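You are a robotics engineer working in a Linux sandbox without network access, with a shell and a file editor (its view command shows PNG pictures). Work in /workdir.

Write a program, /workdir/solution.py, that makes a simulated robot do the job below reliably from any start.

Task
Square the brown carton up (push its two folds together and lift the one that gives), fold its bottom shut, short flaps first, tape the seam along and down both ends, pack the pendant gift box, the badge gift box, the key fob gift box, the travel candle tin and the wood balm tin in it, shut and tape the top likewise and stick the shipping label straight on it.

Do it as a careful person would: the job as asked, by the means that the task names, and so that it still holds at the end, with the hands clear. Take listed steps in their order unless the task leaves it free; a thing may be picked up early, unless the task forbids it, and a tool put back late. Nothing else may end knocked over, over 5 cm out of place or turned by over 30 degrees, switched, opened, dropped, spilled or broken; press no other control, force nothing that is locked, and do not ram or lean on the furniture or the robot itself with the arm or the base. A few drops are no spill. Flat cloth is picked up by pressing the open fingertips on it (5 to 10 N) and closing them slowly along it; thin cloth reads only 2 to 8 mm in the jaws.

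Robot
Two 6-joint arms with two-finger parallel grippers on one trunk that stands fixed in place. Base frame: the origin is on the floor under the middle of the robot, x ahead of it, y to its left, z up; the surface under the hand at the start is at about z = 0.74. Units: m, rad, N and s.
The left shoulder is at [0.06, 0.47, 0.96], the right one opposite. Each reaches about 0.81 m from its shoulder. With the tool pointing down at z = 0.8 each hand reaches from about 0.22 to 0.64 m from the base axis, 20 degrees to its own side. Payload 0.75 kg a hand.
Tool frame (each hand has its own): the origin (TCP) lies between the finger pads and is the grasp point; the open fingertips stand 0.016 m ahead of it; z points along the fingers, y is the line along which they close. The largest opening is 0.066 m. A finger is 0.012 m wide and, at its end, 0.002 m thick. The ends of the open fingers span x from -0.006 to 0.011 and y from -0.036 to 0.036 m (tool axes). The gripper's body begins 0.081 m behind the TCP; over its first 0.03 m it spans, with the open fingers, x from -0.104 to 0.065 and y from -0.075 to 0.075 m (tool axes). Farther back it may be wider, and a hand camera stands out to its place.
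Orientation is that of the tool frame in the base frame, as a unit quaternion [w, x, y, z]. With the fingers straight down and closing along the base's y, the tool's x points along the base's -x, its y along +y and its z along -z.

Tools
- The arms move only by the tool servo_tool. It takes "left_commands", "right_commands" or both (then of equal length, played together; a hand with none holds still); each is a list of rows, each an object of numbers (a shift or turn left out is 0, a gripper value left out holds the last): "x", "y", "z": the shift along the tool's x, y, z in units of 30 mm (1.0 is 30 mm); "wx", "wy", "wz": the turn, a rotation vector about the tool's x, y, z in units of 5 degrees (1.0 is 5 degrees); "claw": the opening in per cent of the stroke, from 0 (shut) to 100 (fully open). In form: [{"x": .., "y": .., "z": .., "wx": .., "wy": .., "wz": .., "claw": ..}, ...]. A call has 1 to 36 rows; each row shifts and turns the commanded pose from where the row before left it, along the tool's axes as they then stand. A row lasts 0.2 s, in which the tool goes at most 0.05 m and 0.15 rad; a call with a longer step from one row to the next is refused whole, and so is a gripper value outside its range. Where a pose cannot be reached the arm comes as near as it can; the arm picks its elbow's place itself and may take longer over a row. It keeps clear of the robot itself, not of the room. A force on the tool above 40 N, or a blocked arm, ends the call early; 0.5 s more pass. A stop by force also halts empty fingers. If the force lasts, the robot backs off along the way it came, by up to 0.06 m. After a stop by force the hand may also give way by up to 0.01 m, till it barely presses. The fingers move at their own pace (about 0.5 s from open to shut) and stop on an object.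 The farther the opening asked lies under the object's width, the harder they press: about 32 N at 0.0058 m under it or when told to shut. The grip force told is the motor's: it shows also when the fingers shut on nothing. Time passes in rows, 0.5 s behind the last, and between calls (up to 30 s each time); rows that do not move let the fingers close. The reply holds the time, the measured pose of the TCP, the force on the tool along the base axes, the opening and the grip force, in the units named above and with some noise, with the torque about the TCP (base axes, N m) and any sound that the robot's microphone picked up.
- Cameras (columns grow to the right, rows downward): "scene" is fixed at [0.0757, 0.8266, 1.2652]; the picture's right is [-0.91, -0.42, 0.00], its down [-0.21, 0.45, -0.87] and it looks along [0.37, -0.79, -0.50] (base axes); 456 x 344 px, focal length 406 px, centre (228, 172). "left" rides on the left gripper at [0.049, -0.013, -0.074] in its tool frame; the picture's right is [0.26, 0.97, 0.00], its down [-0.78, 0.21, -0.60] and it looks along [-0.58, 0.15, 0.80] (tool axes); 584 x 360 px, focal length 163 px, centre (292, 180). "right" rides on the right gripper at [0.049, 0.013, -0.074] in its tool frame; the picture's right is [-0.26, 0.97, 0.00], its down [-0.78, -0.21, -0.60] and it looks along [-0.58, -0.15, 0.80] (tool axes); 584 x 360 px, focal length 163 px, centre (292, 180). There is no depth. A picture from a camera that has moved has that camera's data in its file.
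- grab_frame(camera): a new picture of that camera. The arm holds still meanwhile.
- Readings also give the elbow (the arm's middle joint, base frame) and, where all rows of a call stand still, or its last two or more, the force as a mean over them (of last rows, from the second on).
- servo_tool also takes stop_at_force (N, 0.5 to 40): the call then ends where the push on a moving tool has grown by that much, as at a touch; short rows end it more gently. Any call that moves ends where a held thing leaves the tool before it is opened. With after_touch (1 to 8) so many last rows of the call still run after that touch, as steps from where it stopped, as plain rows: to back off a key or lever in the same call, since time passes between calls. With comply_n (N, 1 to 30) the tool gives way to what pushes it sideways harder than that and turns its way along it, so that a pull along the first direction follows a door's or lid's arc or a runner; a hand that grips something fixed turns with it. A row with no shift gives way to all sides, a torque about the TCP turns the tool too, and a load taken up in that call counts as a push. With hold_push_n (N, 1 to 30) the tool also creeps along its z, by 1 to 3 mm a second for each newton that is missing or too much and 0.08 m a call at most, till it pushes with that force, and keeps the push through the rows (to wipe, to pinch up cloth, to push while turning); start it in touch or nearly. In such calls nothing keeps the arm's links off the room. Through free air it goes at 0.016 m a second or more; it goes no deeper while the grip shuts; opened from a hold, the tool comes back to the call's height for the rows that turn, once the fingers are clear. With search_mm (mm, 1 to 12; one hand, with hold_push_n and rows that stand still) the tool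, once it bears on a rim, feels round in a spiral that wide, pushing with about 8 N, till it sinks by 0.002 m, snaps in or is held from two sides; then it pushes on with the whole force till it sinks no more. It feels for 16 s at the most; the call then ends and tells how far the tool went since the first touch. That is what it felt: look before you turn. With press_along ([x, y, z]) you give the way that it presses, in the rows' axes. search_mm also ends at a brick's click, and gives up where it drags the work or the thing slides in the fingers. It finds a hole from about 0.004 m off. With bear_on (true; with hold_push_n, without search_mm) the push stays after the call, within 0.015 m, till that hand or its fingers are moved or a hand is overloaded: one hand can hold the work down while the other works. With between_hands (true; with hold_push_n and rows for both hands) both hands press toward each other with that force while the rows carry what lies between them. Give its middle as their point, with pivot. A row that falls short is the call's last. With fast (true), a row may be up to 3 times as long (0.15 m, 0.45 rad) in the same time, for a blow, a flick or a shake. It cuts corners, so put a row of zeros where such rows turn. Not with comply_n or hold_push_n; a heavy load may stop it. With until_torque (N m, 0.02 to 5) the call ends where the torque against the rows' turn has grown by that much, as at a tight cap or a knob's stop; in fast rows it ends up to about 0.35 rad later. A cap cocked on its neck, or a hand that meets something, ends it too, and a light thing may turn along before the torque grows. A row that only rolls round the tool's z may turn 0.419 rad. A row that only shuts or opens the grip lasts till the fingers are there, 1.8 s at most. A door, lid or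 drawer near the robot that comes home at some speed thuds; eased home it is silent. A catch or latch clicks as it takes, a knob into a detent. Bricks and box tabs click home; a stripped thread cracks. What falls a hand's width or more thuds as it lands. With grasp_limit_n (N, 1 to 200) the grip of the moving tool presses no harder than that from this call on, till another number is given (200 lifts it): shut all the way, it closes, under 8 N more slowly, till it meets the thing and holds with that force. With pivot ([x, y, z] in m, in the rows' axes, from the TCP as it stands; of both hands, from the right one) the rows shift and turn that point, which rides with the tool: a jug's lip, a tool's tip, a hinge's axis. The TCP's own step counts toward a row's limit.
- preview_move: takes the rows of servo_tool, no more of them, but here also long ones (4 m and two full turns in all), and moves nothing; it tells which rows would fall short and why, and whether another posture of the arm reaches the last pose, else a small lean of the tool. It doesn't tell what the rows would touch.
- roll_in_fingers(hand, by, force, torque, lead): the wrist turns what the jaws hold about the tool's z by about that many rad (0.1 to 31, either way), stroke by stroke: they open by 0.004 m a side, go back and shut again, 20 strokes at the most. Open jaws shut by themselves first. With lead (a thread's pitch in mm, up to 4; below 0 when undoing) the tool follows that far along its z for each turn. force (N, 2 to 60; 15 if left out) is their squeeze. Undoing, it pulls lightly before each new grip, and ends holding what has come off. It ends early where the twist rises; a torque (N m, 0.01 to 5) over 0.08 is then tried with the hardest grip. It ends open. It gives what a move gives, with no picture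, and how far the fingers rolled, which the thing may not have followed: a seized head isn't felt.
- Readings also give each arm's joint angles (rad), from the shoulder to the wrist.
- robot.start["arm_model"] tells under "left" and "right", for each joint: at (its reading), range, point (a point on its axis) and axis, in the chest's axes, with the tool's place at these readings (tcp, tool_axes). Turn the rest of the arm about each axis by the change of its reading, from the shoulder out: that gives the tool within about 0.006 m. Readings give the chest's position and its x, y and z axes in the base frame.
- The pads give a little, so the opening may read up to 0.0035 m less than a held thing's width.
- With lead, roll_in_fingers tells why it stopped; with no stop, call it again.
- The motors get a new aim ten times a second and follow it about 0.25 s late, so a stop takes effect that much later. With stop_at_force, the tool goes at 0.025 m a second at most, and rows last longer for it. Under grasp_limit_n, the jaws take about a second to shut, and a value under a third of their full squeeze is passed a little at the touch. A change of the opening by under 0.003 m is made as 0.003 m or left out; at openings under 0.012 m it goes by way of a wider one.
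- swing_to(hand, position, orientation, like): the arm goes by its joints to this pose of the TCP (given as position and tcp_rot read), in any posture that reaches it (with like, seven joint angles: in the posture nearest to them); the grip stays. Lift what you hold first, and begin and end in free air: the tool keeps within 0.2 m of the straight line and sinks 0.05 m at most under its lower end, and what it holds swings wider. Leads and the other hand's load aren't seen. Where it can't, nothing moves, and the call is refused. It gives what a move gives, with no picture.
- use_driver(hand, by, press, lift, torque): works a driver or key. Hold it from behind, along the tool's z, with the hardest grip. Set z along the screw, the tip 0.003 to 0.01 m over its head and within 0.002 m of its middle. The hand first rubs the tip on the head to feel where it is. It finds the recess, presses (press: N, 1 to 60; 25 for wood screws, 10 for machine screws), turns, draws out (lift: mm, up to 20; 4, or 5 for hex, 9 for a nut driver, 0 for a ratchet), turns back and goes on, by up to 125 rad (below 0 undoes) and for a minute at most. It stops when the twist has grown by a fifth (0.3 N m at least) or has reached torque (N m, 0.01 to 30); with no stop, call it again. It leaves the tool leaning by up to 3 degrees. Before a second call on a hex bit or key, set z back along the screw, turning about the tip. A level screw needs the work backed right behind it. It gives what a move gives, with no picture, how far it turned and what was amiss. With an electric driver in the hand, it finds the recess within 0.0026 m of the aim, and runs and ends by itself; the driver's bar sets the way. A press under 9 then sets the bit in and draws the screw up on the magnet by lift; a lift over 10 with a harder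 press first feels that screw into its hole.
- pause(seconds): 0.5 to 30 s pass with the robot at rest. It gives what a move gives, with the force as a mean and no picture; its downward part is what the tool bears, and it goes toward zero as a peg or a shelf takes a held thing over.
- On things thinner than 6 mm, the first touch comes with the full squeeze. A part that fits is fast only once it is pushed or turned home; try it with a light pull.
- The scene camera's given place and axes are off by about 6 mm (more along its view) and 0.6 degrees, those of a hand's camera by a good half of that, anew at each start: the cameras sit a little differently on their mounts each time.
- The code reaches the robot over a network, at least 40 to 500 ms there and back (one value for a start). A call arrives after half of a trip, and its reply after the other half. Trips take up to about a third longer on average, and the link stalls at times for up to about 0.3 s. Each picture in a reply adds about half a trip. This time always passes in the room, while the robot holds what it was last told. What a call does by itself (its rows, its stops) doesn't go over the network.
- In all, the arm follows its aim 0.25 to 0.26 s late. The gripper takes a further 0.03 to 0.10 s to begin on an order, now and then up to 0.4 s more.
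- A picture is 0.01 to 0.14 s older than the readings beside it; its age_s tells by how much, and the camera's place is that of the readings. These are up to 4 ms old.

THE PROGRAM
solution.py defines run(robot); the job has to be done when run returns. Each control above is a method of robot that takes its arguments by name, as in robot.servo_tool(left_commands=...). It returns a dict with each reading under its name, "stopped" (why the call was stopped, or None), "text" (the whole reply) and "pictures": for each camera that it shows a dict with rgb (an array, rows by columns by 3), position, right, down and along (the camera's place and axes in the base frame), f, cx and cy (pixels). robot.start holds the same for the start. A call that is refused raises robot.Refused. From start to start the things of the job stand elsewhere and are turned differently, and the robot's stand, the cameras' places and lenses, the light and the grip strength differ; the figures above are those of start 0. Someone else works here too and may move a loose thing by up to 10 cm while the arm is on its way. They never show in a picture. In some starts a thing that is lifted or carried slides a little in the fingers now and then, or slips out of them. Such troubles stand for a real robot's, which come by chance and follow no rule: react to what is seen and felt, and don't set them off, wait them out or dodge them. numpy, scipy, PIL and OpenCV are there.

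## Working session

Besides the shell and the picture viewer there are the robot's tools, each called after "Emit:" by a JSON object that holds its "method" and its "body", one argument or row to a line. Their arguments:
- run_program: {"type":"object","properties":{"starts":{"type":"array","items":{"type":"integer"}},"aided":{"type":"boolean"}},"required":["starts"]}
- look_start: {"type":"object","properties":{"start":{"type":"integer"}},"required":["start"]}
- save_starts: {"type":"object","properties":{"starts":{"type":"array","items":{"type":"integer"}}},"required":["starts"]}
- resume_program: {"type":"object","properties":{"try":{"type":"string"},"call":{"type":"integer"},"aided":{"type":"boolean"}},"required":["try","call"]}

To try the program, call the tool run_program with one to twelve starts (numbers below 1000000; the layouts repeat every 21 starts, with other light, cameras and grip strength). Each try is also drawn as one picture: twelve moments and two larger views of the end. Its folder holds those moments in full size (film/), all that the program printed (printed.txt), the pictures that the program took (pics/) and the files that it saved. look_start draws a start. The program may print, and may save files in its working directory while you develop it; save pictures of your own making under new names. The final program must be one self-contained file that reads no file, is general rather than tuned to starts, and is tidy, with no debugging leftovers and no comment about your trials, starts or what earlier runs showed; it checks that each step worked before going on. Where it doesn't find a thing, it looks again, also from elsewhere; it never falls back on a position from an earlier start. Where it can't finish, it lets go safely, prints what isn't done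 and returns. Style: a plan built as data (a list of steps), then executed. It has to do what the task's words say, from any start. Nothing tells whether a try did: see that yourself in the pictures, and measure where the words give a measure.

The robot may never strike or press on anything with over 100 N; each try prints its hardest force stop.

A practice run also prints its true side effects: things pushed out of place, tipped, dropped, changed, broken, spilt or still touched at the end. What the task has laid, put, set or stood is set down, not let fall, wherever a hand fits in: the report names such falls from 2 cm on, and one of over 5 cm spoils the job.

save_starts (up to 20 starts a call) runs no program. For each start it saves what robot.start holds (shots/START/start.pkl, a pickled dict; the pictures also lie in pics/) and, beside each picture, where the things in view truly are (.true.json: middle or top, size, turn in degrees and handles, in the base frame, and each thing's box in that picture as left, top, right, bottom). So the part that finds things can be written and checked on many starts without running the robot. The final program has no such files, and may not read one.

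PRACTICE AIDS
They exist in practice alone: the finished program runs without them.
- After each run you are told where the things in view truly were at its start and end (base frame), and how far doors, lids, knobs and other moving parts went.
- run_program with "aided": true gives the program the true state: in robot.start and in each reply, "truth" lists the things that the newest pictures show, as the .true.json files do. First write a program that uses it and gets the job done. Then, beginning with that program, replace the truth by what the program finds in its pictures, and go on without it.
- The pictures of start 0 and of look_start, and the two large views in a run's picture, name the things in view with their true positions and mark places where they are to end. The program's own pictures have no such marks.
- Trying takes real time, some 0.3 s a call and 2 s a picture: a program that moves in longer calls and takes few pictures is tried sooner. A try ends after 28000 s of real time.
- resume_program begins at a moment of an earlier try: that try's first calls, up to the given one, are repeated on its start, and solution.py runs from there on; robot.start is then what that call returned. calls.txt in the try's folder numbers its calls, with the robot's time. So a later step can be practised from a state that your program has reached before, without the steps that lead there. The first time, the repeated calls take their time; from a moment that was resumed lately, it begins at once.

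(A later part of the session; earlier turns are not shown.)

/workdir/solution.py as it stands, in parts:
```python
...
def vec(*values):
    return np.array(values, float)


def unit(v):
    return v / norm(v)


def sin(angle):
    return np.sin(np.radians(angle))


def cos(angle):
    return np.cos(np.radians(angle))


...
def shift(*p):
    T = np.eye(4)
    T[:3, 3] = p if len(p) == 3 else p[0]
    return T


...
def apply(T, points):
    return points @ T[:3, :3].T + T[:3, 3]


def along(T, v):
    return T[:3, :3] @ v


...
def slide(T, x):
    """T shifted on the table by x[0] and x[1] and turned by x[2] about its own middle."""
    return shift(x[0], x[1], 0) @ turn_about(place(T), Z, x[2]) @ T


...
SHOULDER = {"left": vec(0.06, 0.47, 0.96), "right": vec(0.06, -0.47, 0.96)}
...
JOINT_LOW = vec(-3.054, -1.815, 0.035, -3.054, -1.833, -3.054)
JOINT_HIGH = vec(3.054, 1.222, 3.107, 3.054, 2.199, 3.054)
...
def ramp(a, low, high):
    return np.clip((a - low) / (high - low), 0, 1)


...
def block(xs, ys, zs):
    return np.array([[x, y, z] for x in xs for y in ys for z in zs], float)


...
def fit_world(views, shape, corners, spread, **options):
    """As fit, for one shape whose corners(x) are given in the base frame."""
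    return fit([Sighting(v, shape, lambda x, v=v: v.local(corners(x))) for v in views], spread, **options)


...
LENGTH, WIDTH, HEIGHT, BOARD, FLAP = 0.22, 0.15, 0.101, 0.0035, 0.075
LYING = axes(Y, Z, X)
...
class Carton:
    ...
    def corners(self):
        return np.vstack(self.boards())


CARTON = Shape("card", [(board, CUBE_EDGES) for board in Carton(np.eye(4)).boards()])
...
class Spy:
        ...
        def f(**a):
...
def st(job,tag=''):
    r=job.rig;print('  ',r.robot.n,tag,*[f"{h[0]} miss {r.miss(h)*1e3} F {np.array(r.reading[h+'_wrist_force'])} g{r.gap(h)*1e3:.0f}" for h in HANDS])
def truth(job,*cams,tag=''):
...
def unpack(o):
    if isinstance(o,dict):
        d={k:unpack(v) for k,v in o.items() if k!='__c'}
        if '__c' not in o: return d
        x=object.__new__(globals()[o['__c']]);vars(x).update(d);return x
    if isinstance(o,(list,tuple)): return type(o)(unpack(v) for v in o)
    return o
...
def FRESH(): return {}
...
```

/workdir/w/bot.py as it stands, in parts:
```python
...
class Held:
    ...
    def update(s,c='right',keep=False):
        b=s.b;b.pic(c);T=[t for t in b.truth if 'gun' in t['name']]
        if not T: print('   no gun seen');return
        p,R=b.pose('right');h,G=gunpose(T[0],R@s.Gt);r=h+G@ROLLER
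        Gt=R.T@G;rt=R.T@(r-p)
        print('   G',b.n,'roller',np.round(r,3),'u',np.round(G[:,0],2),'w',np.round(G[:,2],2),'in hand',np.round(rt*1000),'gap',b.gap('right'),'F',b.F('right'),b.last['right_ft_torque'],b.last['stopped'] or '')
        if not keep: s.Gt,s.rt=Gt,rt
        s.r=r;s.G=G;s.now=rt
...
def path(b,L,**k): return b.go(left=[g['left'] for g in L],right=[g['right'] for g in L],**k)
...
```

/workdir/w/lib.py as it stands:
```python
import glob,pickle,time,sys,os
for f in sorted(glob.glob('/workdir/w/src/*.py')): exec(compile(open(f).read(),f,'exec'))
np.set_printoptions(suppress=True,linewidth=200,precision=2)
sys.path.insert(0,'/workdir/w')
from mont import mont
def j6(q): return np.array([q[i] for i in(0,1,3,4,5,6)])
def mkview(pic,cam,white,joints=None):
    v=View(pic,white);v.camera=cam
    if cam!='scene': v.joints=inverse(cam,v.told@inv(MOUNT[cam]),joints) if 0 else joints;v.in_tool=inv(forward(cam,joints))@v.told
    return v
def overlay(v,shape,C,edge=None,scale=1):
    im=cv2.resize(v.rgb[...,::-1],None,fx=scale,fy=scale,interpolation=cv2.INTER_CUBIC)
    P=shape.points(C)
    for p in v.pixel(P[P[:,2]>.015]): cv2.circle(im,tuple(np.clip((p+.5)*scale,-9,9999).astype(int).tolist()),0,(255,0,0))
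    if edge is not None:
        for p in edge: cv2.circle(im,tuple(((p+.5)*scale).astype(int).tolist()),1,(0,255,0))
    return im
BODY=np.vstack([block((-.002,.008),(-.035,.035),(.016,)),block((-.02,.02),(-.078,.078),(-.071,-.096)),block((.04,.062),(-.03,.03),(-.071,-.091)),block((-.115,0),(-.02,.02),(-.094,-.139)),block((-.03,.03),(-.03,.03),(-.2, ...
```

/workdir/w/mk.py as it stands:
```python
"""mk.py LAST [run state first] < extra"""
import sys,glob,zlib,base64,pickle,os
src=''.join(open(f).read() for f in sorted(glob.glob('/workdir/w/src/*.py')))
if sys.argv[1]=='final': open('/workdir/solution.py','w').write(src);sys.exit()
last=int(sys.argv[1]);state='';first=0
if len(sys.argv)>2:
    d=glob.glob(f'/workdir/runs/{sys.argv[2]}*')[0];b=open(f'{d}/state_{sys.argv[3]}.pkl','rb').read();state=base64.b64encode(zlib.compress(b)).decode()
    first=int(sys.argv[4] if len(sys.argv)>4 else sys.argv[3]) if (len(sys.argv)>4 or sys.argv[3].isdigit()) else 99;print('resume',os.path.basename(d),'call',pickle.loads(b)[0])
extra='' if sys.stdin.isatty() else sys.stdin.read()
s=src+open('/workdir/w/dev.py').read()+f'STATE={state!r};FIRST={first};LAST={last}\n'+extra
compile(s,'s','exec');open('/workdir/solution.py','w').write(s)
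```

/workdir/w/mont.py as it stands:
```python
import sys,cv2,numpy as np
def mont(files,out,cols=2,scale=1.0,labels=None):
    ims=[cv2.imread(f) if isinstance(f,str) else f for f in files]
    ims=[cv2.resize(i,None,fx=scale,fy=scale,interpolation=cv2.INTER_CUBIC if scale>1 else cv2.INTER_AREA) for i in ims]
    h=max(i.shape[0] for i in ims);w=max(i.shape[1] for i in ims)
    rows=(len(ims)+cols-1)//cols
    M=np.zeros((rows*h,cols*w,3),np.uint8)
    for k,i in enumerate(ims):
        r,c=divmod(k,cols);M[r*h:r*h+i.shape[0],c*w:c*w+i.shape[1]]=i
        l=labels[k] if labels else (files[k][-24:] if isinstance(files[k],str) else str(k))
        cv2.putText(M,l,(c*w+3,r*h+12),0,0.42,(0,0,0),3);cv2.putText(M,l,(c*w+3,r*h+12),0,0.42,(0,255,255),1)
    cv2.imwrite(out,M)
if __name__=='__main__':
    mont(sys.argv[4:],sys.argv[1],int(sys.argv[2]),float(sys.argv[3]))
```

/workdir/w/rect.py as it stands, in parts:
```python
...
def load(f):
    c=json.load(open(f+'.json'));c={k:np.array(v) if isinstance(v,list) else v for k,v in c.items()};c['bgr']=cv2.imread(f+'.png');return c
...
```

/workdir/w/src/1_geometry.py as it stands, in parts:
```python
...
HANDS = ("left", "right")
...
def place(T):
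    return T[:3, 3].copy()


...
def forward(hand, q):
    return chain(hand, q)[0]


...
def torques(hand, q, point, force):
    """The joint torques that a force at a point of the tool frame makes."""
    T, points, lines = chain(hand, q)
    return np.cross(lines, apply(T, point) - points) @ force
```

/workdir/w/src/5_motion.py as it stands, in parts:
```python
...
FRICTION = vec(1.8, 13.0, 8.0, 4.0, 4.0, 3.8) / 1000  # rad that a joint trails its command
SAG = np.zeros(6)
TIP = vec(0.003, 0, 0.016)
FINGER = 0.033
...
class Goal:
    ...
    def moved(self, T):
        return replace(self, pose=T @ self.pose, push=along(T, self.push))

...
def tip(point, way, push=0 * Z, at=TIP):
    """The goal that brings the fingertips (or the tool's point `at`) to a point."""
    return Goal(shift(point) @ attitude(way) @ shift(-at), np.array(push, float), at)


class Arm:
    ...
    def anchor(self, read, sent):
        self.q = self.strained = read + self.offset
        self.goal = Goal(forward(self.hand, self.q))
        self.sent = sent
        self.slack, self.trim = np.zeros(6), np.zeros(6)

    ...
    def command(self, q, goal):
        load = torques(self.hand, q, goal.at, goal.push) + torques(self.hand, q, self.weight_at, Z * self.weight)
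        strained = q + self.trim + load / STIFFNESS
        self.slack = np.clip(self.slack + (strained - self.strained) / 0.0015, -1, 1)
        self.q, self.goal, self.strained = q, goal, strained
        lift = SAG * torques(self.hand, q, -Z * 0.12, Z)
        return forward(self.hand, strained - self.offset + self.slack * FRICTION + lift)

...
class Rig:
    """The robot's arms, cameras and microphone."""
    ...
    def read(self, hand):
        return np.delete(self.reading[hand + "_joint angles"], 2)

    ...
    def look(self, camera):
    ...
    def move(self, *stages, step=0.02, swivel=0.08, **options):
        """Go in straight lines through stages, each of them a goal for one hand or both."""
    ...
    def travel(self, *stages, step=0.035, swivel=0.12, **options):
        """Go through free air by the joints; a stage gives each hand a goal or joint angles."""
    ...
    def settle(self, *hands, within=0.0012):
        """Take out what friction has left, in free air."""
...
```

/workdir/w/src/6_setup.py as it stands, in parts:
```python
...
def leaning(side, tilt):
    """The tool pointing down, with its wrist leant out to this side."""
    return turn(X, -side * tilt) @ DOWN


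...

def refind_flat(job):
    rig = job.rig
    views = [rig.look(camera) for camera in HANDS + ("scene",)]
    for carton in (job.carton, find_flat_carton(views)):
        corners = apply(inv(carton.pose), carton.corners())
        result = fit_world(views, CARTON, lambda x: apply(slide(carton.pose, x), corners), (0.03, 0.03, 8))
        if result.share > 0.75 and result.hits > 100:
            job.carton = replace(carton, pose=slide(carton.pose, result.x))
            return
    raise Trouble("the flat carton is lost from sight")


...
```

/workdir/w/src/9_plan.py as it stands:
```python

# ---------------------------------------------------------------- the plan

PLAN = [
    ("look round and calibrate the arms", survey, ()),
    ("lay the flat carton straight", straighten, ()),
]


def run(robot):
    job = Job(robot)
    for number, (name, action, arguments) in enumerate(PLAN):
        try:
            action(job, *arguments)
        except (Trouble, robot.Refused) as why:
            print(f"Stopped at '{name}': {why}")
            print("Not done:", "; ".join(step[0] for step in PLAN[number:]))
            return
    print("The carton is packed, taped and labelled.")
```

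```bash
cd /workdir; cat > w/t4.py <<'E'
exec(open('w/lib.py').read())
np.set_printoptions(precision=1)
D={h:[] for h in HANDS}
for d in sorted(glob.glob('runs/049*')):
    L=pickle.load(open(d+'/log.pkl','rb'))
    for l in L:
        if l['n']<=29: D[l['h']].append((l['got']-l['q'],l['slack'],torques(l['h'],l['q'],-Z*.12,Z)))
        elif 'start14' not in d: print(d[-2:],l['n'],l['h'][0],(place(forward(l['h'],l['got']))-place(forward(l['h'],l['q'])))*1e3,(l['got']-l['q'])*1e3,l['slack'],l['F'])
for h in HANDS:
    E,S,G=[np.array(a) for a in zip(*D[h])]
    for j in range(6):
        M=np.c_[S[:,j],G[:,j]];c=np.linalg.lstsq(M,E[:,j],rcond=1e-3)[0];M2=np.c_[M,np.ones(len(M))];c2=np.linalg.lstsq(M2,E[:,j],rcond=1e-3)[0]
        print(h,j,c*1e3,'rms %.1f'%((E[:,j]-M@c).std()*1e3),c2*1e3,'rms %.1f'%((E[:,j]-M2@c2).std()*1e3),'mean %.1f'%(E[:,j].mean()*1e3))
E
python3 w/t4.py; cat runs/049_start3/calls.txt | head -8
```

```text
t2 30 l [-2.9  0.4 -8.8] [ 3.6 19.4  0.4 -3.5  9.2  4. ] [ 1.  1. -1.  1. -1.  1.] [-4.4, 3.2, 0.4]
t2 30 r [ -2.6   0.4 -12. ] [ 5.9 23.5  2.3 -5.   1.   3.2] [ 1.  1. -1.  1. -1.  1.] [-4.1, -3.2, -0.7]
t2 34 l [ -5.6   3.3 -12.4] [ 2.4 20.8  2.1 -9.7  8.   6.1] [-1.  1. -1. -1.  1. -1.] [-9.5, 5.2, 1.8]
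t2 34 r [ -3.3  -5.3 -12.1] [-2.1 18.9  7.8 -0.2 -1.5 -5.7] [ 1.  1. -1. -1. -1.  1.] [-3.8, -4.1, 1.9]
t2 35 l [-0.3  3.5 -2.3] [-6.6  5.4 -1.6  2.  10.2 -2.3] [-1.  1.  1. -1. -1. -1.] [0.6, 1.8, 20.5]
t2 35 r [-3.1 -2.1  0.5] [-0.1 -5.3  5.3  3.8 14.4 -2.2] [ 1.   1.   1.   0.2  0.4 -1. ] [-6.5, -7.9, 26.9]
t2 36 l [10.3  9.3  0.1] [-25.7   1.9  -4.8  -6.3  -3.1   8.1] [ 1. -1.  1.  1. -1.  1.] [9.5, -0.7, 7.4]
t2 36 r [ 0.1  2.  -0.1] [ 1.5  1.9 -1.6  8.3 -5.3  0.5] [-1.  1. -1.  1.  1. -1.] [-3.9, -3.7, 17.8]
t2 37 l [ -4.4   2.  -12.1] [  4.3  24.5  -1.2 -11.4   3.2  10.2] [ 1. -1. -1. -1.  1.  1.] [-0.4, 0.6, -2.9]
t2 37 r [ -3.4  -3.1 -13.4] [-1.5 25.5  0.3  3.7  2.9 -8. ] [-1. -1. -1. -1.  1.  1.] [1.6, 1.6, -5.3]
t2 38 l [-1.1  0.8 -8.8] [ 1.6 18.4  2.4 -4.5  0.2  6. ] [-1. -1.  1. -1.  1.  1.] [5.9, -3.4, -1.1]
t2 38 r [ -1.   -1.4 -10.8] [-1.1 19.5  5.3  1.  -1.  -3.8] [-1. -1.  1. -1.  1.  1.] [6.0, 6.0, -1.0]
t3 30 l [-2.3  1.1 -9.3] [ 2.  17.8  4.7 -3.7  3.1  8.4] [ 1.  1. -1.  1. -1.  1.] [-4.7, 3.3, -0.3]
t3 30 r [ -1.9  -1.  -10.5] [ 3.1 18.2  5.3 -6.  -0.3  5.5] [ 1.  1. -1.  1. -1.  1.] [-4.7, -3.2, -0.5]
t3 34 l [-5.   4.  -9.8] [-1.4 18.2  7.4  6.2  1.5 -4.5] [ 1.  1.  1.  1. -1.  1.] [0.1, 1.1, 1.8]
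t3 34 r [ -4.8  -2.5 -13.7] [ 2.8 22.7  3.1 -2.2 -0.6  4.3] [-1.  1. -1.  1.  1. -1.] [-6.1, -6.0, 2.0]
t3 35 l [-4.6  4.2 -1.8] [-4.4 -2.2  9.9  2.5 15.6  0.8] [ 1.   1.   1.  -0.2 -0.2 -1. ] [-8.8, 10.4, 32.0]
t3 35 r [-1.7 -2.6  2.1] [-4.2 -4.5  1.5  4.  19.3 -0. ] [-1.   1.   1.  -1.  -0.7 -1. ] [-7.2, -9.2, 28.6]
left 0 [-0.3  0. ] rms 2.5 [-0.4  0.   0.4] rms 2.5 mean 0.3
left 1 [ -0.4 -44.5] rms 2.1 [ -0.5 -48.1  -1.7] rms 2.1 mean 19.8
left 2 [ -0.2 -17.6] rms 2.9 [-0.5 30.6 14.6] rms 2.8 mean 5.3
left 3 [   0.4 -106.7] rms 4.1 [   0.4 -104.    -0.1] rms 4.1 mean -1.3
left 4 [   0.7 -114.8] rms 3.3 [   0.7 -114.2    0. ] rms 3.3 mean 1.0
left 5 [0.1 0. ] rms 4.4 [ 0.1  0.  -0.2] rms 4.4 mean -0.2
right 0 [-0.1  0. ] rms 2.3 [-0.1  0.   0.2] rms 2.3 mean 0.2
right 1 [ -0.  -45.1] rms 4.0 [ -0.3 -71.3 -12.1] rms 3.3 mean 19.7
right 2 [  0.4 -13.8] rms 3.5 [-0.2 88.1 30.9] rms 3.0 mean 4.3
right 3 [  -0.8 -121.6] rms 4.2 [  -1.1 -109.5   -0.5] rms 4.2 mean -2.0
right 4 [   0.6 -143.7] rms 3.5 [   0.5 -131.4    0.6] rms 3.5 mean 1.8
right 5 [-0.6 -0. ] rms 4.8 [-1.   0.  -0.9] rms 4.7 mean -0.5
1 2.4 s swing_to
2 3.7 s swing_to
3 4.0 s grab_frame
4 6.9 s servo_tool
5 7.2 s grab_frame
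6 14.2 s servo_tool
7 14.5 s grab_frame
8 20.2 s servo_tool
```

```bash
cd /workdir; python3 - <<'E'
s=open('w/src/5_motion.py').read()
s=s.replace("SAG = np.zeros(6)","SAG = vec(0, 0.045, 0.016, 0.113, 0.13, 0)            # rad / m of the hand's lever")
open('w/src/5_motion.py','w').write(s)
s=open('w/src/6_setup.py').read()
s=s.replace('''def refind_flat(job):''','''def track(job, cameras, squared=0, spread=(0.02, 0.02, 6), least=0.7):
    """Bring the carton's place on the table, and if asked its walls' angle, up to date."""
    views, carton = [job.rig.look(camera) for camera in cameras], job.carton

    def guess(x):
        return replace(carton, pose=slide(carton.pose, x), squared=carton.squared + x[3])

    result = fit_world(views, CARTON, lambda x: guess(x).corners(), spread + (squared + 1e-6,))
    print('      track', result.x * vec(1e3, 1e3, 1, 1), result.spread * vec(1e3, 1e3, 1, 1), result.hits, '%.2f' % result.share)
    if result.share < least or result.hits < 60:
        return False
    job.carton = guess(result.x)
    return True


def refind_flat(job):''')
s+='''
PAD = vec(TIP[0], -FINGER, TIP[2])


def square_up(job):
    """The left fingertips stop the left fold; a right finger pushes the right fold and lifts it."""
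    rig = job.rig
    fold = job.carton.pose @ shift(LENGTH / 2, -WIDTH / 2 - 0.003, 0) @ inv(LYING)

    def hands(angle, force=0, tilts=(32, 20), drift=0, climb=0, play=0, height=0, press=8):
        wall = vec(0, -cos(angle), sin(angle))
        left = climb * wall + vec(0, 0.001 + play - drift, height)
        right = WIDTH * wall + vec(0, -LENGTH - play - drift, height - 0.001 + 0.008 * ramp(angle, 30, 60))
        inward = unit(left - right)
        return {"left": tip(left, leaning(1, tilts[0]), -force * inward - Z * press).moved(fold),
                "right": tip(right, leaning(-1, tilts[1]), force * inward, PAD).moved(fold)}

    rig.travel(hands(2, play=0.012, height=0.1), claw={"left": 0, "right": 100})
    rig.move(hands(2, play=0.012, height=0.012, press=0))
    rig.settle(*HANDS)
    rig.move(hands(2, play=0.008, press=0), hands(2, press=4), hands(2, 6), step=0.004)
    st(job); truth(job, 'scene')
    for part in ([(4, 10), (7, 18)], [(12, 14), (20, 8), (30, 4)], [(40, 3), (50, 2), (60, 2)]):
        rig.move(*[hands(*a) for a in part], step=0.006)
        st(job, part[-1]); truth(job, 'scene')
    for part in ([(64, 2, (32, 22), 0.05), (68, 2, (36, 25), 0.1)], [(76, 2, (44, 30), 0.1), (86, 2, (46, 35), 0.1)]):
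        rig.move(*[hands(*a, press=0, height=0.004) for a in part], step=0.008, swivel=0.05)
        st(job, part[-1]); truth(job, 'scene')
    for part in ([(88, 2, (55, 40), 0.1, 0.025), (92, 2, (70, 45), 0.1, 0.055)], [(100, 2, (75, 50), 0.1, 0.06), (110, 2, (80, 55), 0.1, 0.065)],
                 [(120, 3, (85, 60), 0.1, 0.07), (130, 4, (88, 60), 0.1, 0.07)], [(135, 6, (88, 60), 0.1, 0.07)], [(115, 1, (85, 60), 0.1, 0.07), (100, 0, (80, 60), 0.1, 0.07)]):
        rig.move(*[hands(*a, press=0) for a in part], step=0.008, swivel=0.05)
        st(job, part[-1]); truth(job, 'scene')
    rig.move(hands(88, 0, (80, 60), 0.1, 0.07, 0.005, press=0), hands(84, 0, (75, 60), 0.1, 0.08, 0.03, press=0), step=0.008)
    rig.move(hands(84, 0, (55, 45), 0.1, 0.08, 0.06, 0.1, press=0))
    job.carton = Carton(shift(along(fold, -0.1 * Y)) @ job.carton.pose, 88)
    track(job, HANDS + ("scene",), 8, (0.03, 0.03, 8))

'''
open('w/src/6_setup.py','w').write(s)
s=open('w/src/9_plan.py').read()
s=s.replace('''straighten, ()),
''','''straighten, ()),
    ("square the carton up", square_up, ()),
''')
open('w/src/9_plan.py','w').write(s)
E
cat > w/dry.py <<'E'
"""dry run of solution.py's plan on an ideal robot: checks reach, clearance"""
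import sys,io,contextlib
sys.path.insert(0,'/workdir');sys.path.insert(0,'/workdir/w')
import solution as S,numpy as np
from solution import *
BODY=np.vstack([block((-.002,.008),(-.002,.002),(.016,)),block((-.02,.02),(-.078,.078),(-.071,-.096)),block((.04,.062),(-.03,.03),(-.071,-.091)),block((-.115,0),(-.02,.02),(-.094,-.139)),block((-.03,.03),(-.03,.03),(-.2,))])
def dry(job,verbose=True):
    rig=job.rig;rig.robot=type('R',(),dict(n=0,log=[],Refused=KeyError,T={}))()
    def play(self,tracks,claw=None,**o):
        out=[]
        for h,t in tracks.items():
            for q,g in t: self.arms[h].command(q,g)
            Q=np.array([q for q,g in t]);B=np.vstack([apply(forward(h,q),BODY[4:]) for q in Q]);r=max(norm(apply(forward(h,q),-Z*.2)-SHOULDER[h]) for q in Q)
            m=min((Q-JOINT_LOW).min(),(JOINT_HIGH-Q).min());slab=B[B[:,0]<.165]
            w=[f'reach {r:.3f}']*(r>.56)+[f'margin {m:.2f}']*(m<.15)+[f'q5 {abs(Q[:,4]).min():.2f}']*(abs(Q[:,4]).min()<.2)+[f'low {B[:,2].min():.3f}']*(B[:,2].min()<.755)+['slab %.3f'%slab[:,2].min() if len(slab) else '']*int(len(slab)>0 and slab[:,2].min()<.87)+[f'far {B[:,0].max():.2f}']*(B[:,0].max()>.66)
            if w: out.append(f"{h} {len(t)} rows to {place(t[-1][1].pose)*1e3} q {Q[-1].round(2).tolist()} "+' '.join(w))
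            self.reading=dict(self.reading);self.reading[h+'_joint angles']=np.insert(Q[-1]-self.arms[h].offset,2,0)
        n=max(len(t) for t in tracks.values());d=min(np.linalg.norm(apply(forward('left',(tracks['left'][k][0] if 'left' in tracks else self.arms['left'].q)),BODY[4:])[:,None]-apply(forward('right',(tracks['right'][k][0] if 'right' in tracks else self.arms['right'].q)),BODY[4:])[None],axis=2).min() for k in range(n))
        if d<.07: out.append(f'hands {d:.3f}')
        if out: print('  line',[f.lineno for f in __import__('traceback').extract_stack() if f.filename.endswith('solution.py')][:-1],*out)
    def swing(self,h,q): self.arms[h].anchor(q-self.arms[h].offset,np.eye(4))
    Rig.play=play;Rig.swing=swing;Rig.look=lambda s,c:None;Rig.call=lambda *a,**k:None
    S.st=S.truth=lambda *a,**k:None;S.track=lambda *a,**k:True
def load(run,state):
    import glob,pickle
    n,d=pickle.load(open(glob.glob(f'/workdir/runs/{run}*')[0]+f'/state_{state}.pkl','rb'));job=object.__new__(Job);vars(job).update(FRESH());vars(job).update(unpack(d));dry(job);return job
E
python3 w/mk.py 2 </dev/null; python3 - <<'E'
exec(open('/workdir/w/dry.py').read())
job=load('049_start14',2);square_up(job)
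E
```

```text
Traceback (most recent call last):
  File "<stdin>", line 2, in <module>
  File "/workdir/solution.py", line 795, in square_up
    rig.travel(hands(2, play=0.012, height=0.1), claw={"left": 0, "right": 100})
    ~~~~~~~~~~^^^^^^^^^^^^^^^^^^^^^^^^^^^^^^^^^^^^^^^^^^^^^^^^^^^^^^^^^^^^^^^^^^
  File "/workdir/solution.py", line 645, in travel
    self.play({h: [(q, Goal(forward(h, q))) for q in track[1:]] for h, track in tracks.items()}, **options)
    ~~~~~~~~~^^^^^^^^^^^^^^^^^^^^^^^^^^^^^^^^^^^^^^^^^^^^^^^^^^^^^^^^^^^^^^^^^^^^^^^^^^^^^^^^^^^^^^^^^^^^^^
  File "<string>", line 15, in play
TypeError: can't multiply sequence by non-int of type 'numpy.bool'
```

Emit:
{"method": "run_program", "body": {
  "starts": [3,14],
  "aided": true
}}

```text
start 3: the program ran to its end; ended at 131 s after 73 calls; force stops 0; side effects: none; picture: runs/050_start3/film.png
truly, at the start (base frame, m): brown carton middle [0.391, 0.121, 0.742], turned -74.0 degrees; pendant gift box middle [0.346, 0.309, 0.753], turned -72.0 degrees; brown carton inside top [0.349, 0.109, 0.818], turned -74.0 degrees; badge gift box middle [0.292, 0.403, 0.756], turned -103.0 degrees; key fob gift box middle [0.441, 0.336, 0.751], turned -98.0 degrees; travel candle tin middle [0.418, 0.423, 0.759], turned -100.0 degrees; wood balm tin middle [0.551, -0.4, 0.752], turned -93.0 degrees; shipping label middle [0.555, 0.34, 0.815], turned -60.0 degrees; brown carton back bottom flap middle [0.348, -0.047, 0.751], turned to 0.0 degrees (shut 90.0, open 0.0); brown carton front bottom flap middle [0.306, 0.097, 0.742], turned to 0.0 degrees (shut 90.0, open 0.0); brown carton left bottom flap middle [0.3, 0.131, 0.748], turned to 0.0 degrees (shut 90.0, open 0.0); brown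 carton back wall middle [0.433, -0.023, 0.751], turned to 178.0 degrees (shut 90.0, open 0.0); label feeder middle [0.577, 0.353, 0.777], turned -60.0 degrees; brown carton left wall middle [0.382, 0.155, 0.748], turned to 2.0 degrees (shut 90.0, open 0.0); brown carton left top flap middle [0.463, 0.179, 0.748], turned to 0.0 degrees (shut 90.0, open 0.0); brown carton front top flap middle [0.477, 0.146, 0.742], turned to 0.0 degrees (shut 90.0, open 0.0)
truly, at the end (base frame, m): pendant gift box middle [0.346, 0.309, 0.753], turned -72.0 degrees; badge gift box middle [0.292, 0.403, 0.756], turned -103.0 degrees; key fob gift box middle [0.441, 0.336, 0.751], turned -98.0 degrees; travel candle tin middle [0.418, 0.423, 0.759], turned -100.0 degrees; shipping label middle [0.555, 0.34, 0.815], turned -60.0 degrees; brown carton left wall middle [0.428, 0.116, 0.819], turned to 86.9 degrees (shut 90.0, open 0.0); brown carton left top flap middle [0.513, 0.121, 0.819], turned to 0.0 degrees (shut 90.0, open 0.0); brown carton left bottom flap middle [0.343, 0.111, 0.819], turned to -0.0 degrees (shut 90.0, open 0.0); brown carton back wall middle [0.435, 0.001, 0.895], turned to 93.1 degrees (shut 90.0, open 0.0); brown carton back top flap middle [0.524, 0.006, 0.895], turned to -0.0 degrees (shut 90.0, open 0.0); brown carton back bottom flap middle [0.346, -0.005, 0.895], turned to 0.0 degrees (shut 90.0, open 0.0); brown carton right wall middle [0.441, -0.107, 0.819], turned to 86.9 degrees (shut 90.0, open 0.0); brown carton right bottom flap middle [0.357, -0.112, 0.818], turned to 0.0 degrees (shut 90.0, open 0.0); brown carton right top flap middle [0.526, -0.103, 0.818], turned to -1.0 degrees (shut 90.0, open 0.0); brown carton front bottom flap middle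 [0.346, 0.003, 0.742], turned to 0.0 degrees (shut 90.0, open 0.0); label feeder middle [0.577, 0.353, 0.777], turned -60.0 degrees
truly, parts that move: brown carton back bottom flap turns from 90 (shut) to 0 (open) degrees: 0 at the start, 0 to 0 on the way, 0 at the end; brown carton front bottom flap turns from 90 (shut) to 0 (open) degrees: 0 at the start, 0 to 0 on the way, 0 at the end; brown carton left bottom flap turns from 90 (shut) to 0 (open) degrees: 0 at the start, 0 to 0 on the way, -0 at the end; brown carton back wall turns from 90 (shut) to 0 (open) degrees: 178 at the start, 45 to 178 on the way, 93.1 at the end; brown carton left wall turns from 90 (shut) to 0 (open) degrees: 2 at the start, 2 to 135 on the way, 86.9 at the end; brown carton left top flap turns from 90 (shut) to 0 (open) degrees: 0 at the start, 0 to 0 on the way, 0 at the end; brown carton front top flap turns from 90 (shut) to 0 (open) degrees: 0 at the start, 0 to 3.9 on the way, 1.2 at the end; brown carton back top flap turns from 90 (shut) to 0 (open) degrees: 0 at the start, 0 to 0 on the way, -0 at the end
[0] look round and calibrate the arms: done, call 29, t 67.5
   >> 29  front [0.391, 0.121, 0.742] yaw 16.0 tilt 0 est [392.5 119.3 742. ] 15.9 2 wall 2.0
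[1] lay the flat carton straight: done, call 41, t 84.0
   >> 41  front [0.424, 0.108, 0.742] yaw 1.0 tilt 0 est [425.5 105.7 742. ] 0.3 2 wall 2.0
   47  l miss [ 0.3  3.6 -1.3] F [-4.   9.3 12.4] g0 r miss [-0.   5.2  4.1] F [-1.7 -6.3 -2.2] g66
   >> 48   wall 2.0
   49 (7, 18) l miss [-0.1  2.1 -1.1] F [ 1.6 16.9 -1.6] g0 r miss [-1.8  4.8 -0.5] F [  1.2 -15.8  -5.2] g66
   >> 50   wall 5.199999999999989
   51 (30, 4) l miss [-0.9  1.7 -1.7] F [ 4.   4.3 13.5] g0 r miss [ 5.6 -6.7 -0.3] F [-0.1 -4.9 -3. ] g66
   >> 52   wall 10.099999999999994
   53 (60, 2) l miss [-0.5  1.8 -1.6] F [ 1.   1.1 10.6] g0 r miss [ 2.4 -3.4  1.2] F [-5.8 -8.7  0. ] g66
   >> 54   wall 54.900000000000006
   55 (68, 2, (36, 25), 0.1) l miss [0.7 1.3 0.9] F [-4.6  5.8  1.5] g0 r miss [-0.1 -0.6 -0.9] F [ 7.2  2.6 -0.2] g66
   >> 56   wall 65.9
   57 (86, 2, (46, 35), 0.1) l miss [-2.   0.9 -0.2] F [1.2 1.8 1.6] g0 r miss [ 0.8 -0.5  0.5] F [-4.6 -6.9  1.1] g66
   >> 58  c [425.9   1.7 824.5] yaw 1.0 est-true [ -0.4 104.   -6.5] [-2.  -1.3 -0.7] wall 84.4
   59 (92, 2, (70, 45), 0.1, 0.055) l miss [-3.1 -0.7  0.2] F [-1.3  2.4  1.7] g0 r miss [-2.2  0.8 -1. ] F [ 1.2 -1.8  3.2] g66
   >> 60   wall 102.6
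   61 (110, 2, (80, 55), 0.1, 0.065) l miss [-5.4 -2.7  0.1] F [-0.9  0.1  1.6] g0 r miss [0.  2.7 5. ] F [-4.1 -4.6  4. ] g66
   >> 62   wall 115.6
   63 (130, 4, (88, 60), 0.1, 0.07) l miss [-11.4 -17.5  18.1] F [-10.3   2.7  26.1] g0 r miss [ 0.7  3.1 12.9] F [ -7.  -12.6  13. ] g65
   >> 64   wall 135.0
   65 (135, 6, (88, 60), 0.1, 0.07) l miss [-12.3 -21.4  23.6] F [-9.5  2.6 29.6] g0 r miss [14.8 -3.9 24.7] F [ -6.3 -20.4  19.8] g65
   >> 66   wall 135.0 ft 4
   67 (100, 0, (80, 60), 0.1, 0.07) l miss [-1.8  2.7 -2.8] F [ 3.8  0.3 -6.5] g0 r miss [-1.3  0.4 -0.8] F [ 5.6  3.7 -3. ] g66
   >> 68  c [433.6  22.4 819.8] yaw 3.8 est-true [-8.1 83.3 -1.8] [ 3.4  0.7 -3.5] wall 99.5
      track [ 9.6  1.6  2.5 -2.3] [0.4 0.5 0.3 0.4] 480 0.99
[2] square the carton up: done, call 73, t 129.6
   >> 73  c [434.6   4.2 818.6] yaw 3.5 est-true [ 1.   3.1 -0.6] [-0.9  0.  -0.7] wall 86.9

start 14: the program ran to its end; ended at 101 s after 46 calls; force stops 1, the hardest at 40 N; side effects: order carton right is still touched; order carton back is still touched; order carton left is still touched; picture: runs/050_start14/film.png
truly, at the start (base frame, m): brown carton middle [0.425, 0.105, 0.742], turned -90.0 degrees; pendant gift box middle [0.31, 0.295, 0.753], turned -86.0 degrees; brown carton inside top [0.38, 0.105, 0.818], turned -90.0 degrees; badge gift box middle [0.315, 0.39, 0.756], turned -96.0 degrees; key fob gift box middle [0.395, 0.3, 0.751], turned -93.0 degrees; travel candle tin middle [0.405, 0.4, 0.759], turned -90.0 degrees; wood balm tin middle [0.435, -0.39, 0.752], turned -90.0 degrees; shipping label middle [0.54, 0.34, 0.815], turned -90.0 degrees; brown carton back bottom flap middle [0.336, -0.045, 0.751], turned to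 0.0 degrees (shut 90.0, open 0.0); brown carton right bottom flap middle [0.34, -0.08, 0.744], turned to -0.0 degrees (shut 90.0, open 0.0); brown carton front bottom flap middle [0.336, 0.105, 0.742], turned to 0.0 degrees (shut 90.0, open 0.0); brown carton back wall middle [0.425, -0.045, 0.751], turned to 178.0 degrees (shut 90.0, open 0.0); brown carton left bottom flap middle [0.34, 0.14, 0.748], turned to 0.0 degrees (shut 90.0, open 0.0); brown carton left wall middle [0.425, 0.14, 0.748], turned to 2.0 degrees (shut 90.0, open 0.0); brown carton back top flap middle [0.514, -0.045, 0.751], turned to 0.0 degrees (shut 90.0, open 0.0); label feeder middle [0.566, 0.34, 0.777], turned -90.0 degrees
truly, at the end (base frame, m): brown carton middle [0.432, 0.09, 0.753], turned -91.0 degrees; pendant gift box middle [0.31, 0.295, 0.753], turned -86.0 degrees; brown carton inside top [0.387, 0.099, 0.829], turned -91.0 degrees; badge gift box middle [0.315, 0.39, 0.756], turned -96.0 degrees; key fob gift box middle [0.395, 0.3, 0.751], turned -93.0 degrees; travel candle tin middle [0.405, 0.4, 0.759], turned -90.0 degrees; wood balm tin middle [0.435, -0.39, 0.752], turned -90.0 degrees; shipping label middle [0.54, 0.34, 0.815], turned -90.0 degrees; brown carton left wall middle [0.432, 0.155, 0.804], turned to 46.3 degrees (shut 90.0, open 0.0); brown carton right wall middle [0.429, -0.066, 0.824], turned to 46.3 degrees (shut 90.0, open 0.0); brown carton back wall middle [0.43, -0.001, 0.875], turned to 133.7 degrees (shut 90.0, open 0.0); brown carton left top flap middle [0.517, 0.154, 0.804], turned to 0.0 degrees (shut 90.0, open 0.0); brown carton left bottom flap middle [0.348, 0.157, 0.804], turned to 0.0 degrees (shut 90.0, open 0.0); brown carton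 right top flap middle [0.514, -0.068, 0.824], turned to -0.0 degrees (shut 90.0, open 0.0); brown carton right bottom flap middle [0.344, -0.065, 0.823], turned to -0.0 degrees (shut 90.0, open 0.0); brown carton back top flap middle [0.519, -0.003, 0.875], turned to 0.0 degrees (shut 90.0, open 0.0)
truly, parts that move: brown carton back bottom flap turns from 90 (shut) to 0 (open) degrees: 0 at the start, 0 to 0 on the way, 0 at the end; brown carton right bottom flap turns from 90 (shut) to 0 (open) degrees: -0 at the start, -0 to -0 on the way, -0 at the end; brown carton front bottom flap turns from 90 (shut) to 0 (open) degrees: 0 at the start, 0 to 0 on the way, 0 at the end; brown carton back wall turns from 90 (shut) to 0 (open) degrees: 178 at the start, 124.8 to 178 on the way, 133.7 at the end; brown carton left bottom flap turns from 90 (shut) to 0 (open) degrees: 0 at the start, 0 to 0 on the way, 0 at the end; brown carton left wall turns from 90 (shut) to 0 (open) degrees: 2 at the start, 2 to 55.2 on the way, 46.3 at the end; brown carton back top flap turns from 90 (shut) to 0 (open) degrees: 0 at the start, 0 to 0 on the way, 0 at the end; brown carton left top flap turns from 90 (shut) to 0 (open) degrees: 0 at the start, 0 to 0 on the way, 0 at the end
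[0] look round and calibrate the arms: done, call 29, t 72.3
   >> 29   wall 2.0
[1] lay the flat carton straight: done, call 33, t 76.4
   >> 33   wall 2.0
   37  l miss [ 0.8  3.2 -1.5] F [-5.  10.6 13.9] g0 r miss [0.  5.5 4. ] F [-2.7 -7.  -2.1] g66
   >> 38   wall 2.0
   39 (7, 18) l miss [ 0.5  1.3 -1.2] F [-1.9 17.5 -3.6] g0 r miss [-1.1  3.5 -0.5] F [  1.1 -15.9  -4.1] g66
   >> 40   wall 6.0
   41 (30, 4) l miss [ 0.1 -0.1 -1.4] F [ 1.2  3.3 12.1] g0 r miss [ 4.9 -8.2 -2.8] F [-0.9 -6.7 -4. ] g66
   >> 42   wall 12.099999999999994
   43 (60, 2) l miss [-0.2  1.1 -1.6] F [ 1.   0.6 10.9] g0 r miss [ 1.9 -3.9 -0.1] F [-5.4 -9.1 -0.2] g66
   >> 44  front [0.426, 0.105, 0.747] yaw 1.0 tilt 2 est [424.1 106.9 742. ] 0.2 2 wall 55.2
    # 45 STOP stopped in row 6 (left hand): the force on the tool passed its limit at 40 N (the readings are from after the stop); the commanded pose is now the measured one
FAILED at call 45 Blocked stopped in row 6 (left hand): the force on the tool passed its limit at 40 N (the readings are from after the stop); the commanded pose is now the measured one ['square_up:804', 'move:629', 'play:855', 'play:617']
   >> 46  front [0.432, 0.09, 0.753] yaw -1.0 tilt 6 est [424.1 106.9 742. ] 0.2 2 wall 46.3
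```

```bash
cd /workdir; python3 - <<'E'
s=open('w/dry.py').read()
a=s.index("            w=[f'reach");b=s.index("            if w:")
s=s[:a]+"""            w=[t_ for t_,c in((f'reach {r:.3f}',r>.56),(f'margin {m:.2f}',m<.15),(f'q5 {abs(Q[:,4]).min():.2f}',abs(Q[:,4]).min()<.2),(f'low {B[:,2].min():.3f}',B[:,2].min()<LOW),('slab %.3f'%slab[:,2].min() if len(slab) else '',len(slab)>0 and slab[:,2].min()<.87),(f'far {B[:,0].max():.2f}',B[:,0].max()>.66)) if c]
"""+s[b:]
s=s.replace("def dry(job","LOW=.77\ndef dry(job")
open('w/dry.py','w').write(s)
s=open('w/src/6_setup.py').read()
a=s.index("PAD = vec")
s=s[:a]+'''PAD = vec(TIP[0], -FINGER, TIP[2])
# The walls' angle, the squeeze, the left and right tool's tilt, how far the carton has drifted
# to the right, how far up its wall the left fingers are, both hands' lift and the left one's press.
SQUARING = [
    (2, 6, 32, 20, 0, 0, 0, 8), (4, 10, 32, 20, 0, 0, 0, 8), (7, 18, 32, 20, 0, 0, 0, 8),
    (12, 14, 32, 20, 0, 0, 0, 8), (20, 10, 32, 20, 0, 0, 0, 8), (30, 6, 32, 20, 0, 0, 0, 8),
    (40, 4, 32, 20, 0, 0, 0, 6), (50, 3, 32, 20, 0, 0, 0, 3), (56, 2, 32, 20, 0, 0, 0, 0),
    (60, 2, 32, 20, 0, 0, 0.007, 0), (64, 2, 32, 22, 0.05, 0, 0.007, 0), (68, 2, 36, 25, 0.11, 0, 0.007, 0),
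    (76, 2, 44, 30, 0.11, 0, 0.007, 0), (84, 2, 46, 35, 0.11, 0.01, 0.005, 0), (88, 2, 55, 40, 0.11, 0.035, 0.005, 0),
    (92, 2, 64, 45, 0.11, 0.06, 0.005, 0), (105, 2, 72, 50, 0.11, 0.065, 0.015, 0), (120, 3, 76, 55, 0.11, 0.07, 0.028, 0),
    (138, 5, 78, 58, 0.11, 0.07, 0.04, 0), (120, 2, 76, 55, 0.11, 0.07, 0.026, 0), (105, 1, 72, 55, 0.11, 0.07, 0.008, 0),
    (92, 0, 66, 55, 0.11, 0.07, 0, 0)]


def square_up(job):
    """The left fingertips stop the left fold; a right finger pushes the right fold and lifts it.

    The walls are folded well past square, since they spring back.
    """
    rig = job.rig
    fold = job.carton.pose @ shift(LENGTH / 2, -WIDTH / 2 - 0.003, 0) @ inv(LYING)

    def hands(angle, squeeze, left_tilt, right_tilt, drift, climb, lift, press, play=0):
        wall = vec(0, -cos(angle), sin(angle))
        left = climb * wall + vec(0, 0.001 + play - drift, lift)
        right = WIDTH * wall + vec(0, -LENGTH - play - drift, lift - 0.001 + 0.008 * ramp(angle, 30, 60))
        inward = unit(left - right)
        return {"left": tip(left, leaning(1, left_tilt), -squeeze * inward - Z * press).moved(fold),
                "right": tip(right, leaning(-1, right_tilt), squeeze * inward, PAD).moved(fold)}

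    rig.travel(hands(2, 0, 32, 20, 0, 0, 0.1, 0, 0.012), claw={"left": 0, "right": 100})
    rig.move(hands(2, 0, 32, 20, 0, 0, 0.012, 0, 0.012))
    rig.settle(*HANDS)
    rig.move(hands(2, 0, 32, 20, 0, 0, 0, 0, 0.006), hands(2, 0, 32, 20, 0, 0, 0, 4), step=0.004)
    for a, b in ((0, 3), (3, 6), (6, 10), (10, 13), (13, 16), (16, 18), (18, 19), (19, 22)):
        rig.move(*[hands(*stage) for stage in SQUARING[a:b]], step=0.007, swivel=0.05)
        st(job, SQUARING[b - 1][0]); truth(job, 'scene')
    rig.move(hands(84, 0, 62, 55, 0.11, 0.075, 0, 0, 0.01), hands(84, 0, 60, 55, 0.11, 0.08, 0, 0, 0.03), step=0.008)
    rig.move(hands(84, 0, 50, 45, 0.11, 0.08, 0.1, 0, 0.06))
    job.carton = Carton(shift(along(fold, -0.11 * Y)) @ job.carton.pose, 88)
    track(job, HANDS + ("scene",), 8, (0.03, 0.03, 8))

'''
open('w/src/6_setup.py','w').write(s)
E
python3 w/mk.py 2 050_start14 2 </dev/null; python3 - <<'E'
exec(open('/workdir/w/dry.py').read())
job=load('050_start14',2);square_up(job)
E
```

```text
resume 050_start14 call 33
  line [814] left 20 rows to [427.1 119.  758.5] q [0.52, 0.73, 1.77, 1.33, 0.67, -0.59] low 0.755
  line [814] left 11 rows to [427.1 124.4 812. ] q [0.43, 0.7, 1.87, 1.66, 0.96, -0.92] low 0.757
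  line [814] left 6 rows to [426.9 175.6 830.2] q [0.26, 0.74, 1.94, 1.72, 1.27, -1.11] low 0.769
  line [814] left 17 rows to [427.1 125.  816.5] q [0.42, 0.7, 1.87, 1.69, 1.0, -0.95] low 0.768
```

Emit:
{"method": "resume_program", "body": {
  "try": "050_start14",
  "call": 33,
  "aided": true
}}

```text
start 14: the program ran to its end; ended at 126 s after 27 calls; force stops 0; side effects: none; picture: runs/051_start14/film.png
truly, at the start (base frame, m): brown carton middle [0.425, 0.105, 0.742], turned -90.0 degrees; pendant gift box middle [0.31, 0.295, 0.753], turned -86.0 degrees; brown carton inside top [0.38, 0.105, 0.818], turned -90.0 degrees; badge gift box middle [0.315, 0.39, 0.756], turned -96.0 degrees; key fob gift box middle [0.395, 0.3, 0.751], turned -93.0 degrees; travel candle tin middle [0.405, 0.4, 0.759], turned -90.0 degrees; wood balm tin middle [0.435, -0.39, 0.752], turned -90.0 degrees; shipping label middle [0.54, 0.34, 0.815], turned -90.0 degrees; brown carton back bottom flap middle [0.336, -0.045, 0.751], turned to 0.0 degrees (shut 90.0, open 0.0); brown carton right bottom flap middle [0.34, -0.08, 0.744], turned to -0.0 degrees (shut 90.0, open 0.0); brown carton front bottom flap middle [0.336, 0.105, 0.742], turned to 0.0 degrees (shut 90.0, open 0.0); brown carton back wall middle [0.425, -0.045, 0.751], turned to 178.0 degrees (shut 90.0, open 0.0); brown carton left bottom flap middle [0.34, 0.14, 0.748], turned to 0.0 degrees (shut 90.0, open 0.0); brown carton left wall middle [0.425, 0.14, 0.748], turned to 2.0 degrees (shut 90.0, open 0.0); brown carton back top flap middle [0.514, -0.045, 0.751], turned to 0.0 degrees (shut 90.0, open 0.0); label feeder middle [0.566, 0.34, 0.777], turned -90.0 degrees
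truly, at the end (base frame, m): brown carton middle [0.422, 0.031, 0.742], turned -89.0 degrees; pendant gift box middle [0.31, 0.295, 0.753], turned -86.0 degrees; badge gift box middle [0.315, 0.39, 0.756], turned -96.0 degrees; key fob gift box middle [0.395, 0.3, 0.751], turned -93.0 degrees; travel candle tin middle [0.405, 0.4, 0.759], turned -90.0 degrees; wood balm tin middle [0.435, -0.39, 0.752], turned -90.0 degrees; shipping label middle [0.54, 0.34, 0.815], turned -90.0 degrees; brown carton left wall middle [0.421, 0.113, 0.814], turned to 67.0 degrees (shut 90.0, open 0.0); brown carton left top flap middle [0.506, 0.115, 0.813], turned to 0.0 degrees (shut 90.0, open 0.0); brown carton left bottom flap middle [0.336, 0.112, 0.813], turned to 0.0 degrees (shut 90.0, open 0.0); brown carton back wall middle [0.423, -0.028, 0.884], turned to 113.0 degrees (shut 90.0, open 0.0); brown carton back top flap middle [0.512, -0.026, 0.884], turned to 0.1 degrees (shut 90.0, open 0.0); brown carton back bottom flap middle [0.335, -0.029, 0.884], turned to 0.1 degrees (shut 90.0, open 0.0); brown carton right wall middle [0.425, -0.11, 0.812], turned to 67.0 degrees (shut 90.0, open 0.0); brown carton right top flap middle [0.51, -0.109, 0.812], turned to -0.0 degrees (shut 90.0, open 0.0); brown carton right bottom flap middle [0.34, -0.111, 0.812], turned to 0.0 degrees (shut 90.0, open 0.0)
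truly, parts that move: brown carton back bottom flap turns from 90 (shut) to 0 (open) degrees: 0 at the start, 0 to 0.1 on the way, 0.1 at the end; brown carton right bottom flap turns from 90 (shut) to 0 (open) degrees: -0 at the start, -0 to -0 on the way, 0 at the end; brown carton front bottom flap turns from 90 (shut) to 0 (open) degrees: 0 at the start, 0 to 0.1 on the way, 0.1 at the end; brown carton back wall turns from 90 (shut) to 0 (open) degrees: 178 at the start, 46 to 178 on the way, 113 at the end; brown carton left bottom flap turns from 90 (shut) to 0 (open) degrees: 0 at the start, 0 to 0 on the way, 0 at the end; brown carton left wall turns from 90 (shut) to 0 (open) degrees: 2 at the start, 2 to 134 on the way, 67 at the end; brown carton back top flap turns from 90 (shut) to 0 (open) degrees: 0 at the start, 0 to 0.1 on the way, 0.1 at the end; brown carton left top flap turns from 90 (shut) to 0 (open) degrees: 0 at the start, 0 to 0 on the way, 0 at the end
   40 7 l miss [-0.5  3.3 -1.1] F [-2.1 19.3 -1. ] g0 r miss [-2.9  5.9  1.4] F [ -0.6 -18.   -3.2] g66
   >> 41  front [0.425, 0.109, 0.742] yaw 0.0 tilt 0 est [424.1 106.9 742. ] 0.2 2 wall 6.5
   42 30 l miss [-1.9  1.9 -1.5] F [-1.2  5.6 12.2] g0 r miss [ 4.7 -5.8 -0.2] F [ 0.2 -6.7 -4.1] g66
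   >> 43  front [0.427, 0.109, 0.753] yaw 1.0 tilt 6 est [424.1 106.9 742. ] 0.2 2 wall 13.300000000000011
   44 60 l miss [ 0.6  3.1 -2. ] F [ 5.5  0.8 -6.9] g0 r miss [ 3.4 -1.8  1.8] F [-6.3 -8.6 -0.5] g66
   >> 45  front [0.428, 0.108, 0.754] yaw 1.0 tilt 3 est [424.1 106.9 742. ] 0.2 2 wall 54.3
   46 76 l miss [0.8 0.7 0.4] F [0.7 0.6 0.6] g0 r miss [1.4 0.7 1.8] F [-3.9 -4.   1. ] g66
   >> 47  front [0.427, -0.004, 0.753] yaw 0.0 tilt 1 est [424.1 106.9 742. ] 0.2 2 wall 74.8
   48 92 l miss [-2.  -1.2  0.1] F [ 5.6 -1.3 -7.4] g0 r miss [-1.3  2.7  1.3] F [ 1.3 -1.1  2.9] g66
   >> 49  front [0.426, 0.002, 0.781] yaw 0.0 tilt 16 est [424.1 106.9 742. ] 0.2 2 wall 104.1
   50 120 l miss [-2.9 -4.2  1.7] F [ 4.2 -1.2 -3.5] g0 r miss [-2.4  3.2  1.9] F [-5.7 -5.3  0.9] g66
   >> 51  front [0.425, 0.037, 0.796] yaw 0.0 tilt 21 est [424.1 106.9 742. ] 0.2 2 wall 122.1
   52 138 l miss [-5.7 -6.7  3.1] F [ 1.4 -0.6  0.6] g0 r miss [-9.5  8.4  2.3] F [-5.8 -6.1  0.9] g66
   >> 53  front [0.422, 0.054, 0.791] yaw 1.0 tilt 24 est [424.1 106.9 742. ] 0.2 2 wall 134.0
   54 92 l miss [-0.4  0.5 -0.2] F [ 0.   1.5 -4.4] g0 r miss [-2.3  3.1  2.2] F [ 7.1  3.2 -2.3] g66
   >> 55  front [0.428, 0.016, 0.783] yaw 1.0 tilt 22 est [424.1 106.9 742. ] 0.2 2 wall 67.3
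      track [ -2.9  36.6   1.1 -21.2] [0.7 0.4 0.3 0.3] 394 0.96
[2] square the carton up: done, call 60, t 123.9
   >> 60  front [0.422, 0.031, 0.742] yaw 1.0 tilt 0 est [421.7  33.6 742. ] 1.3 67 wall 67.0
```

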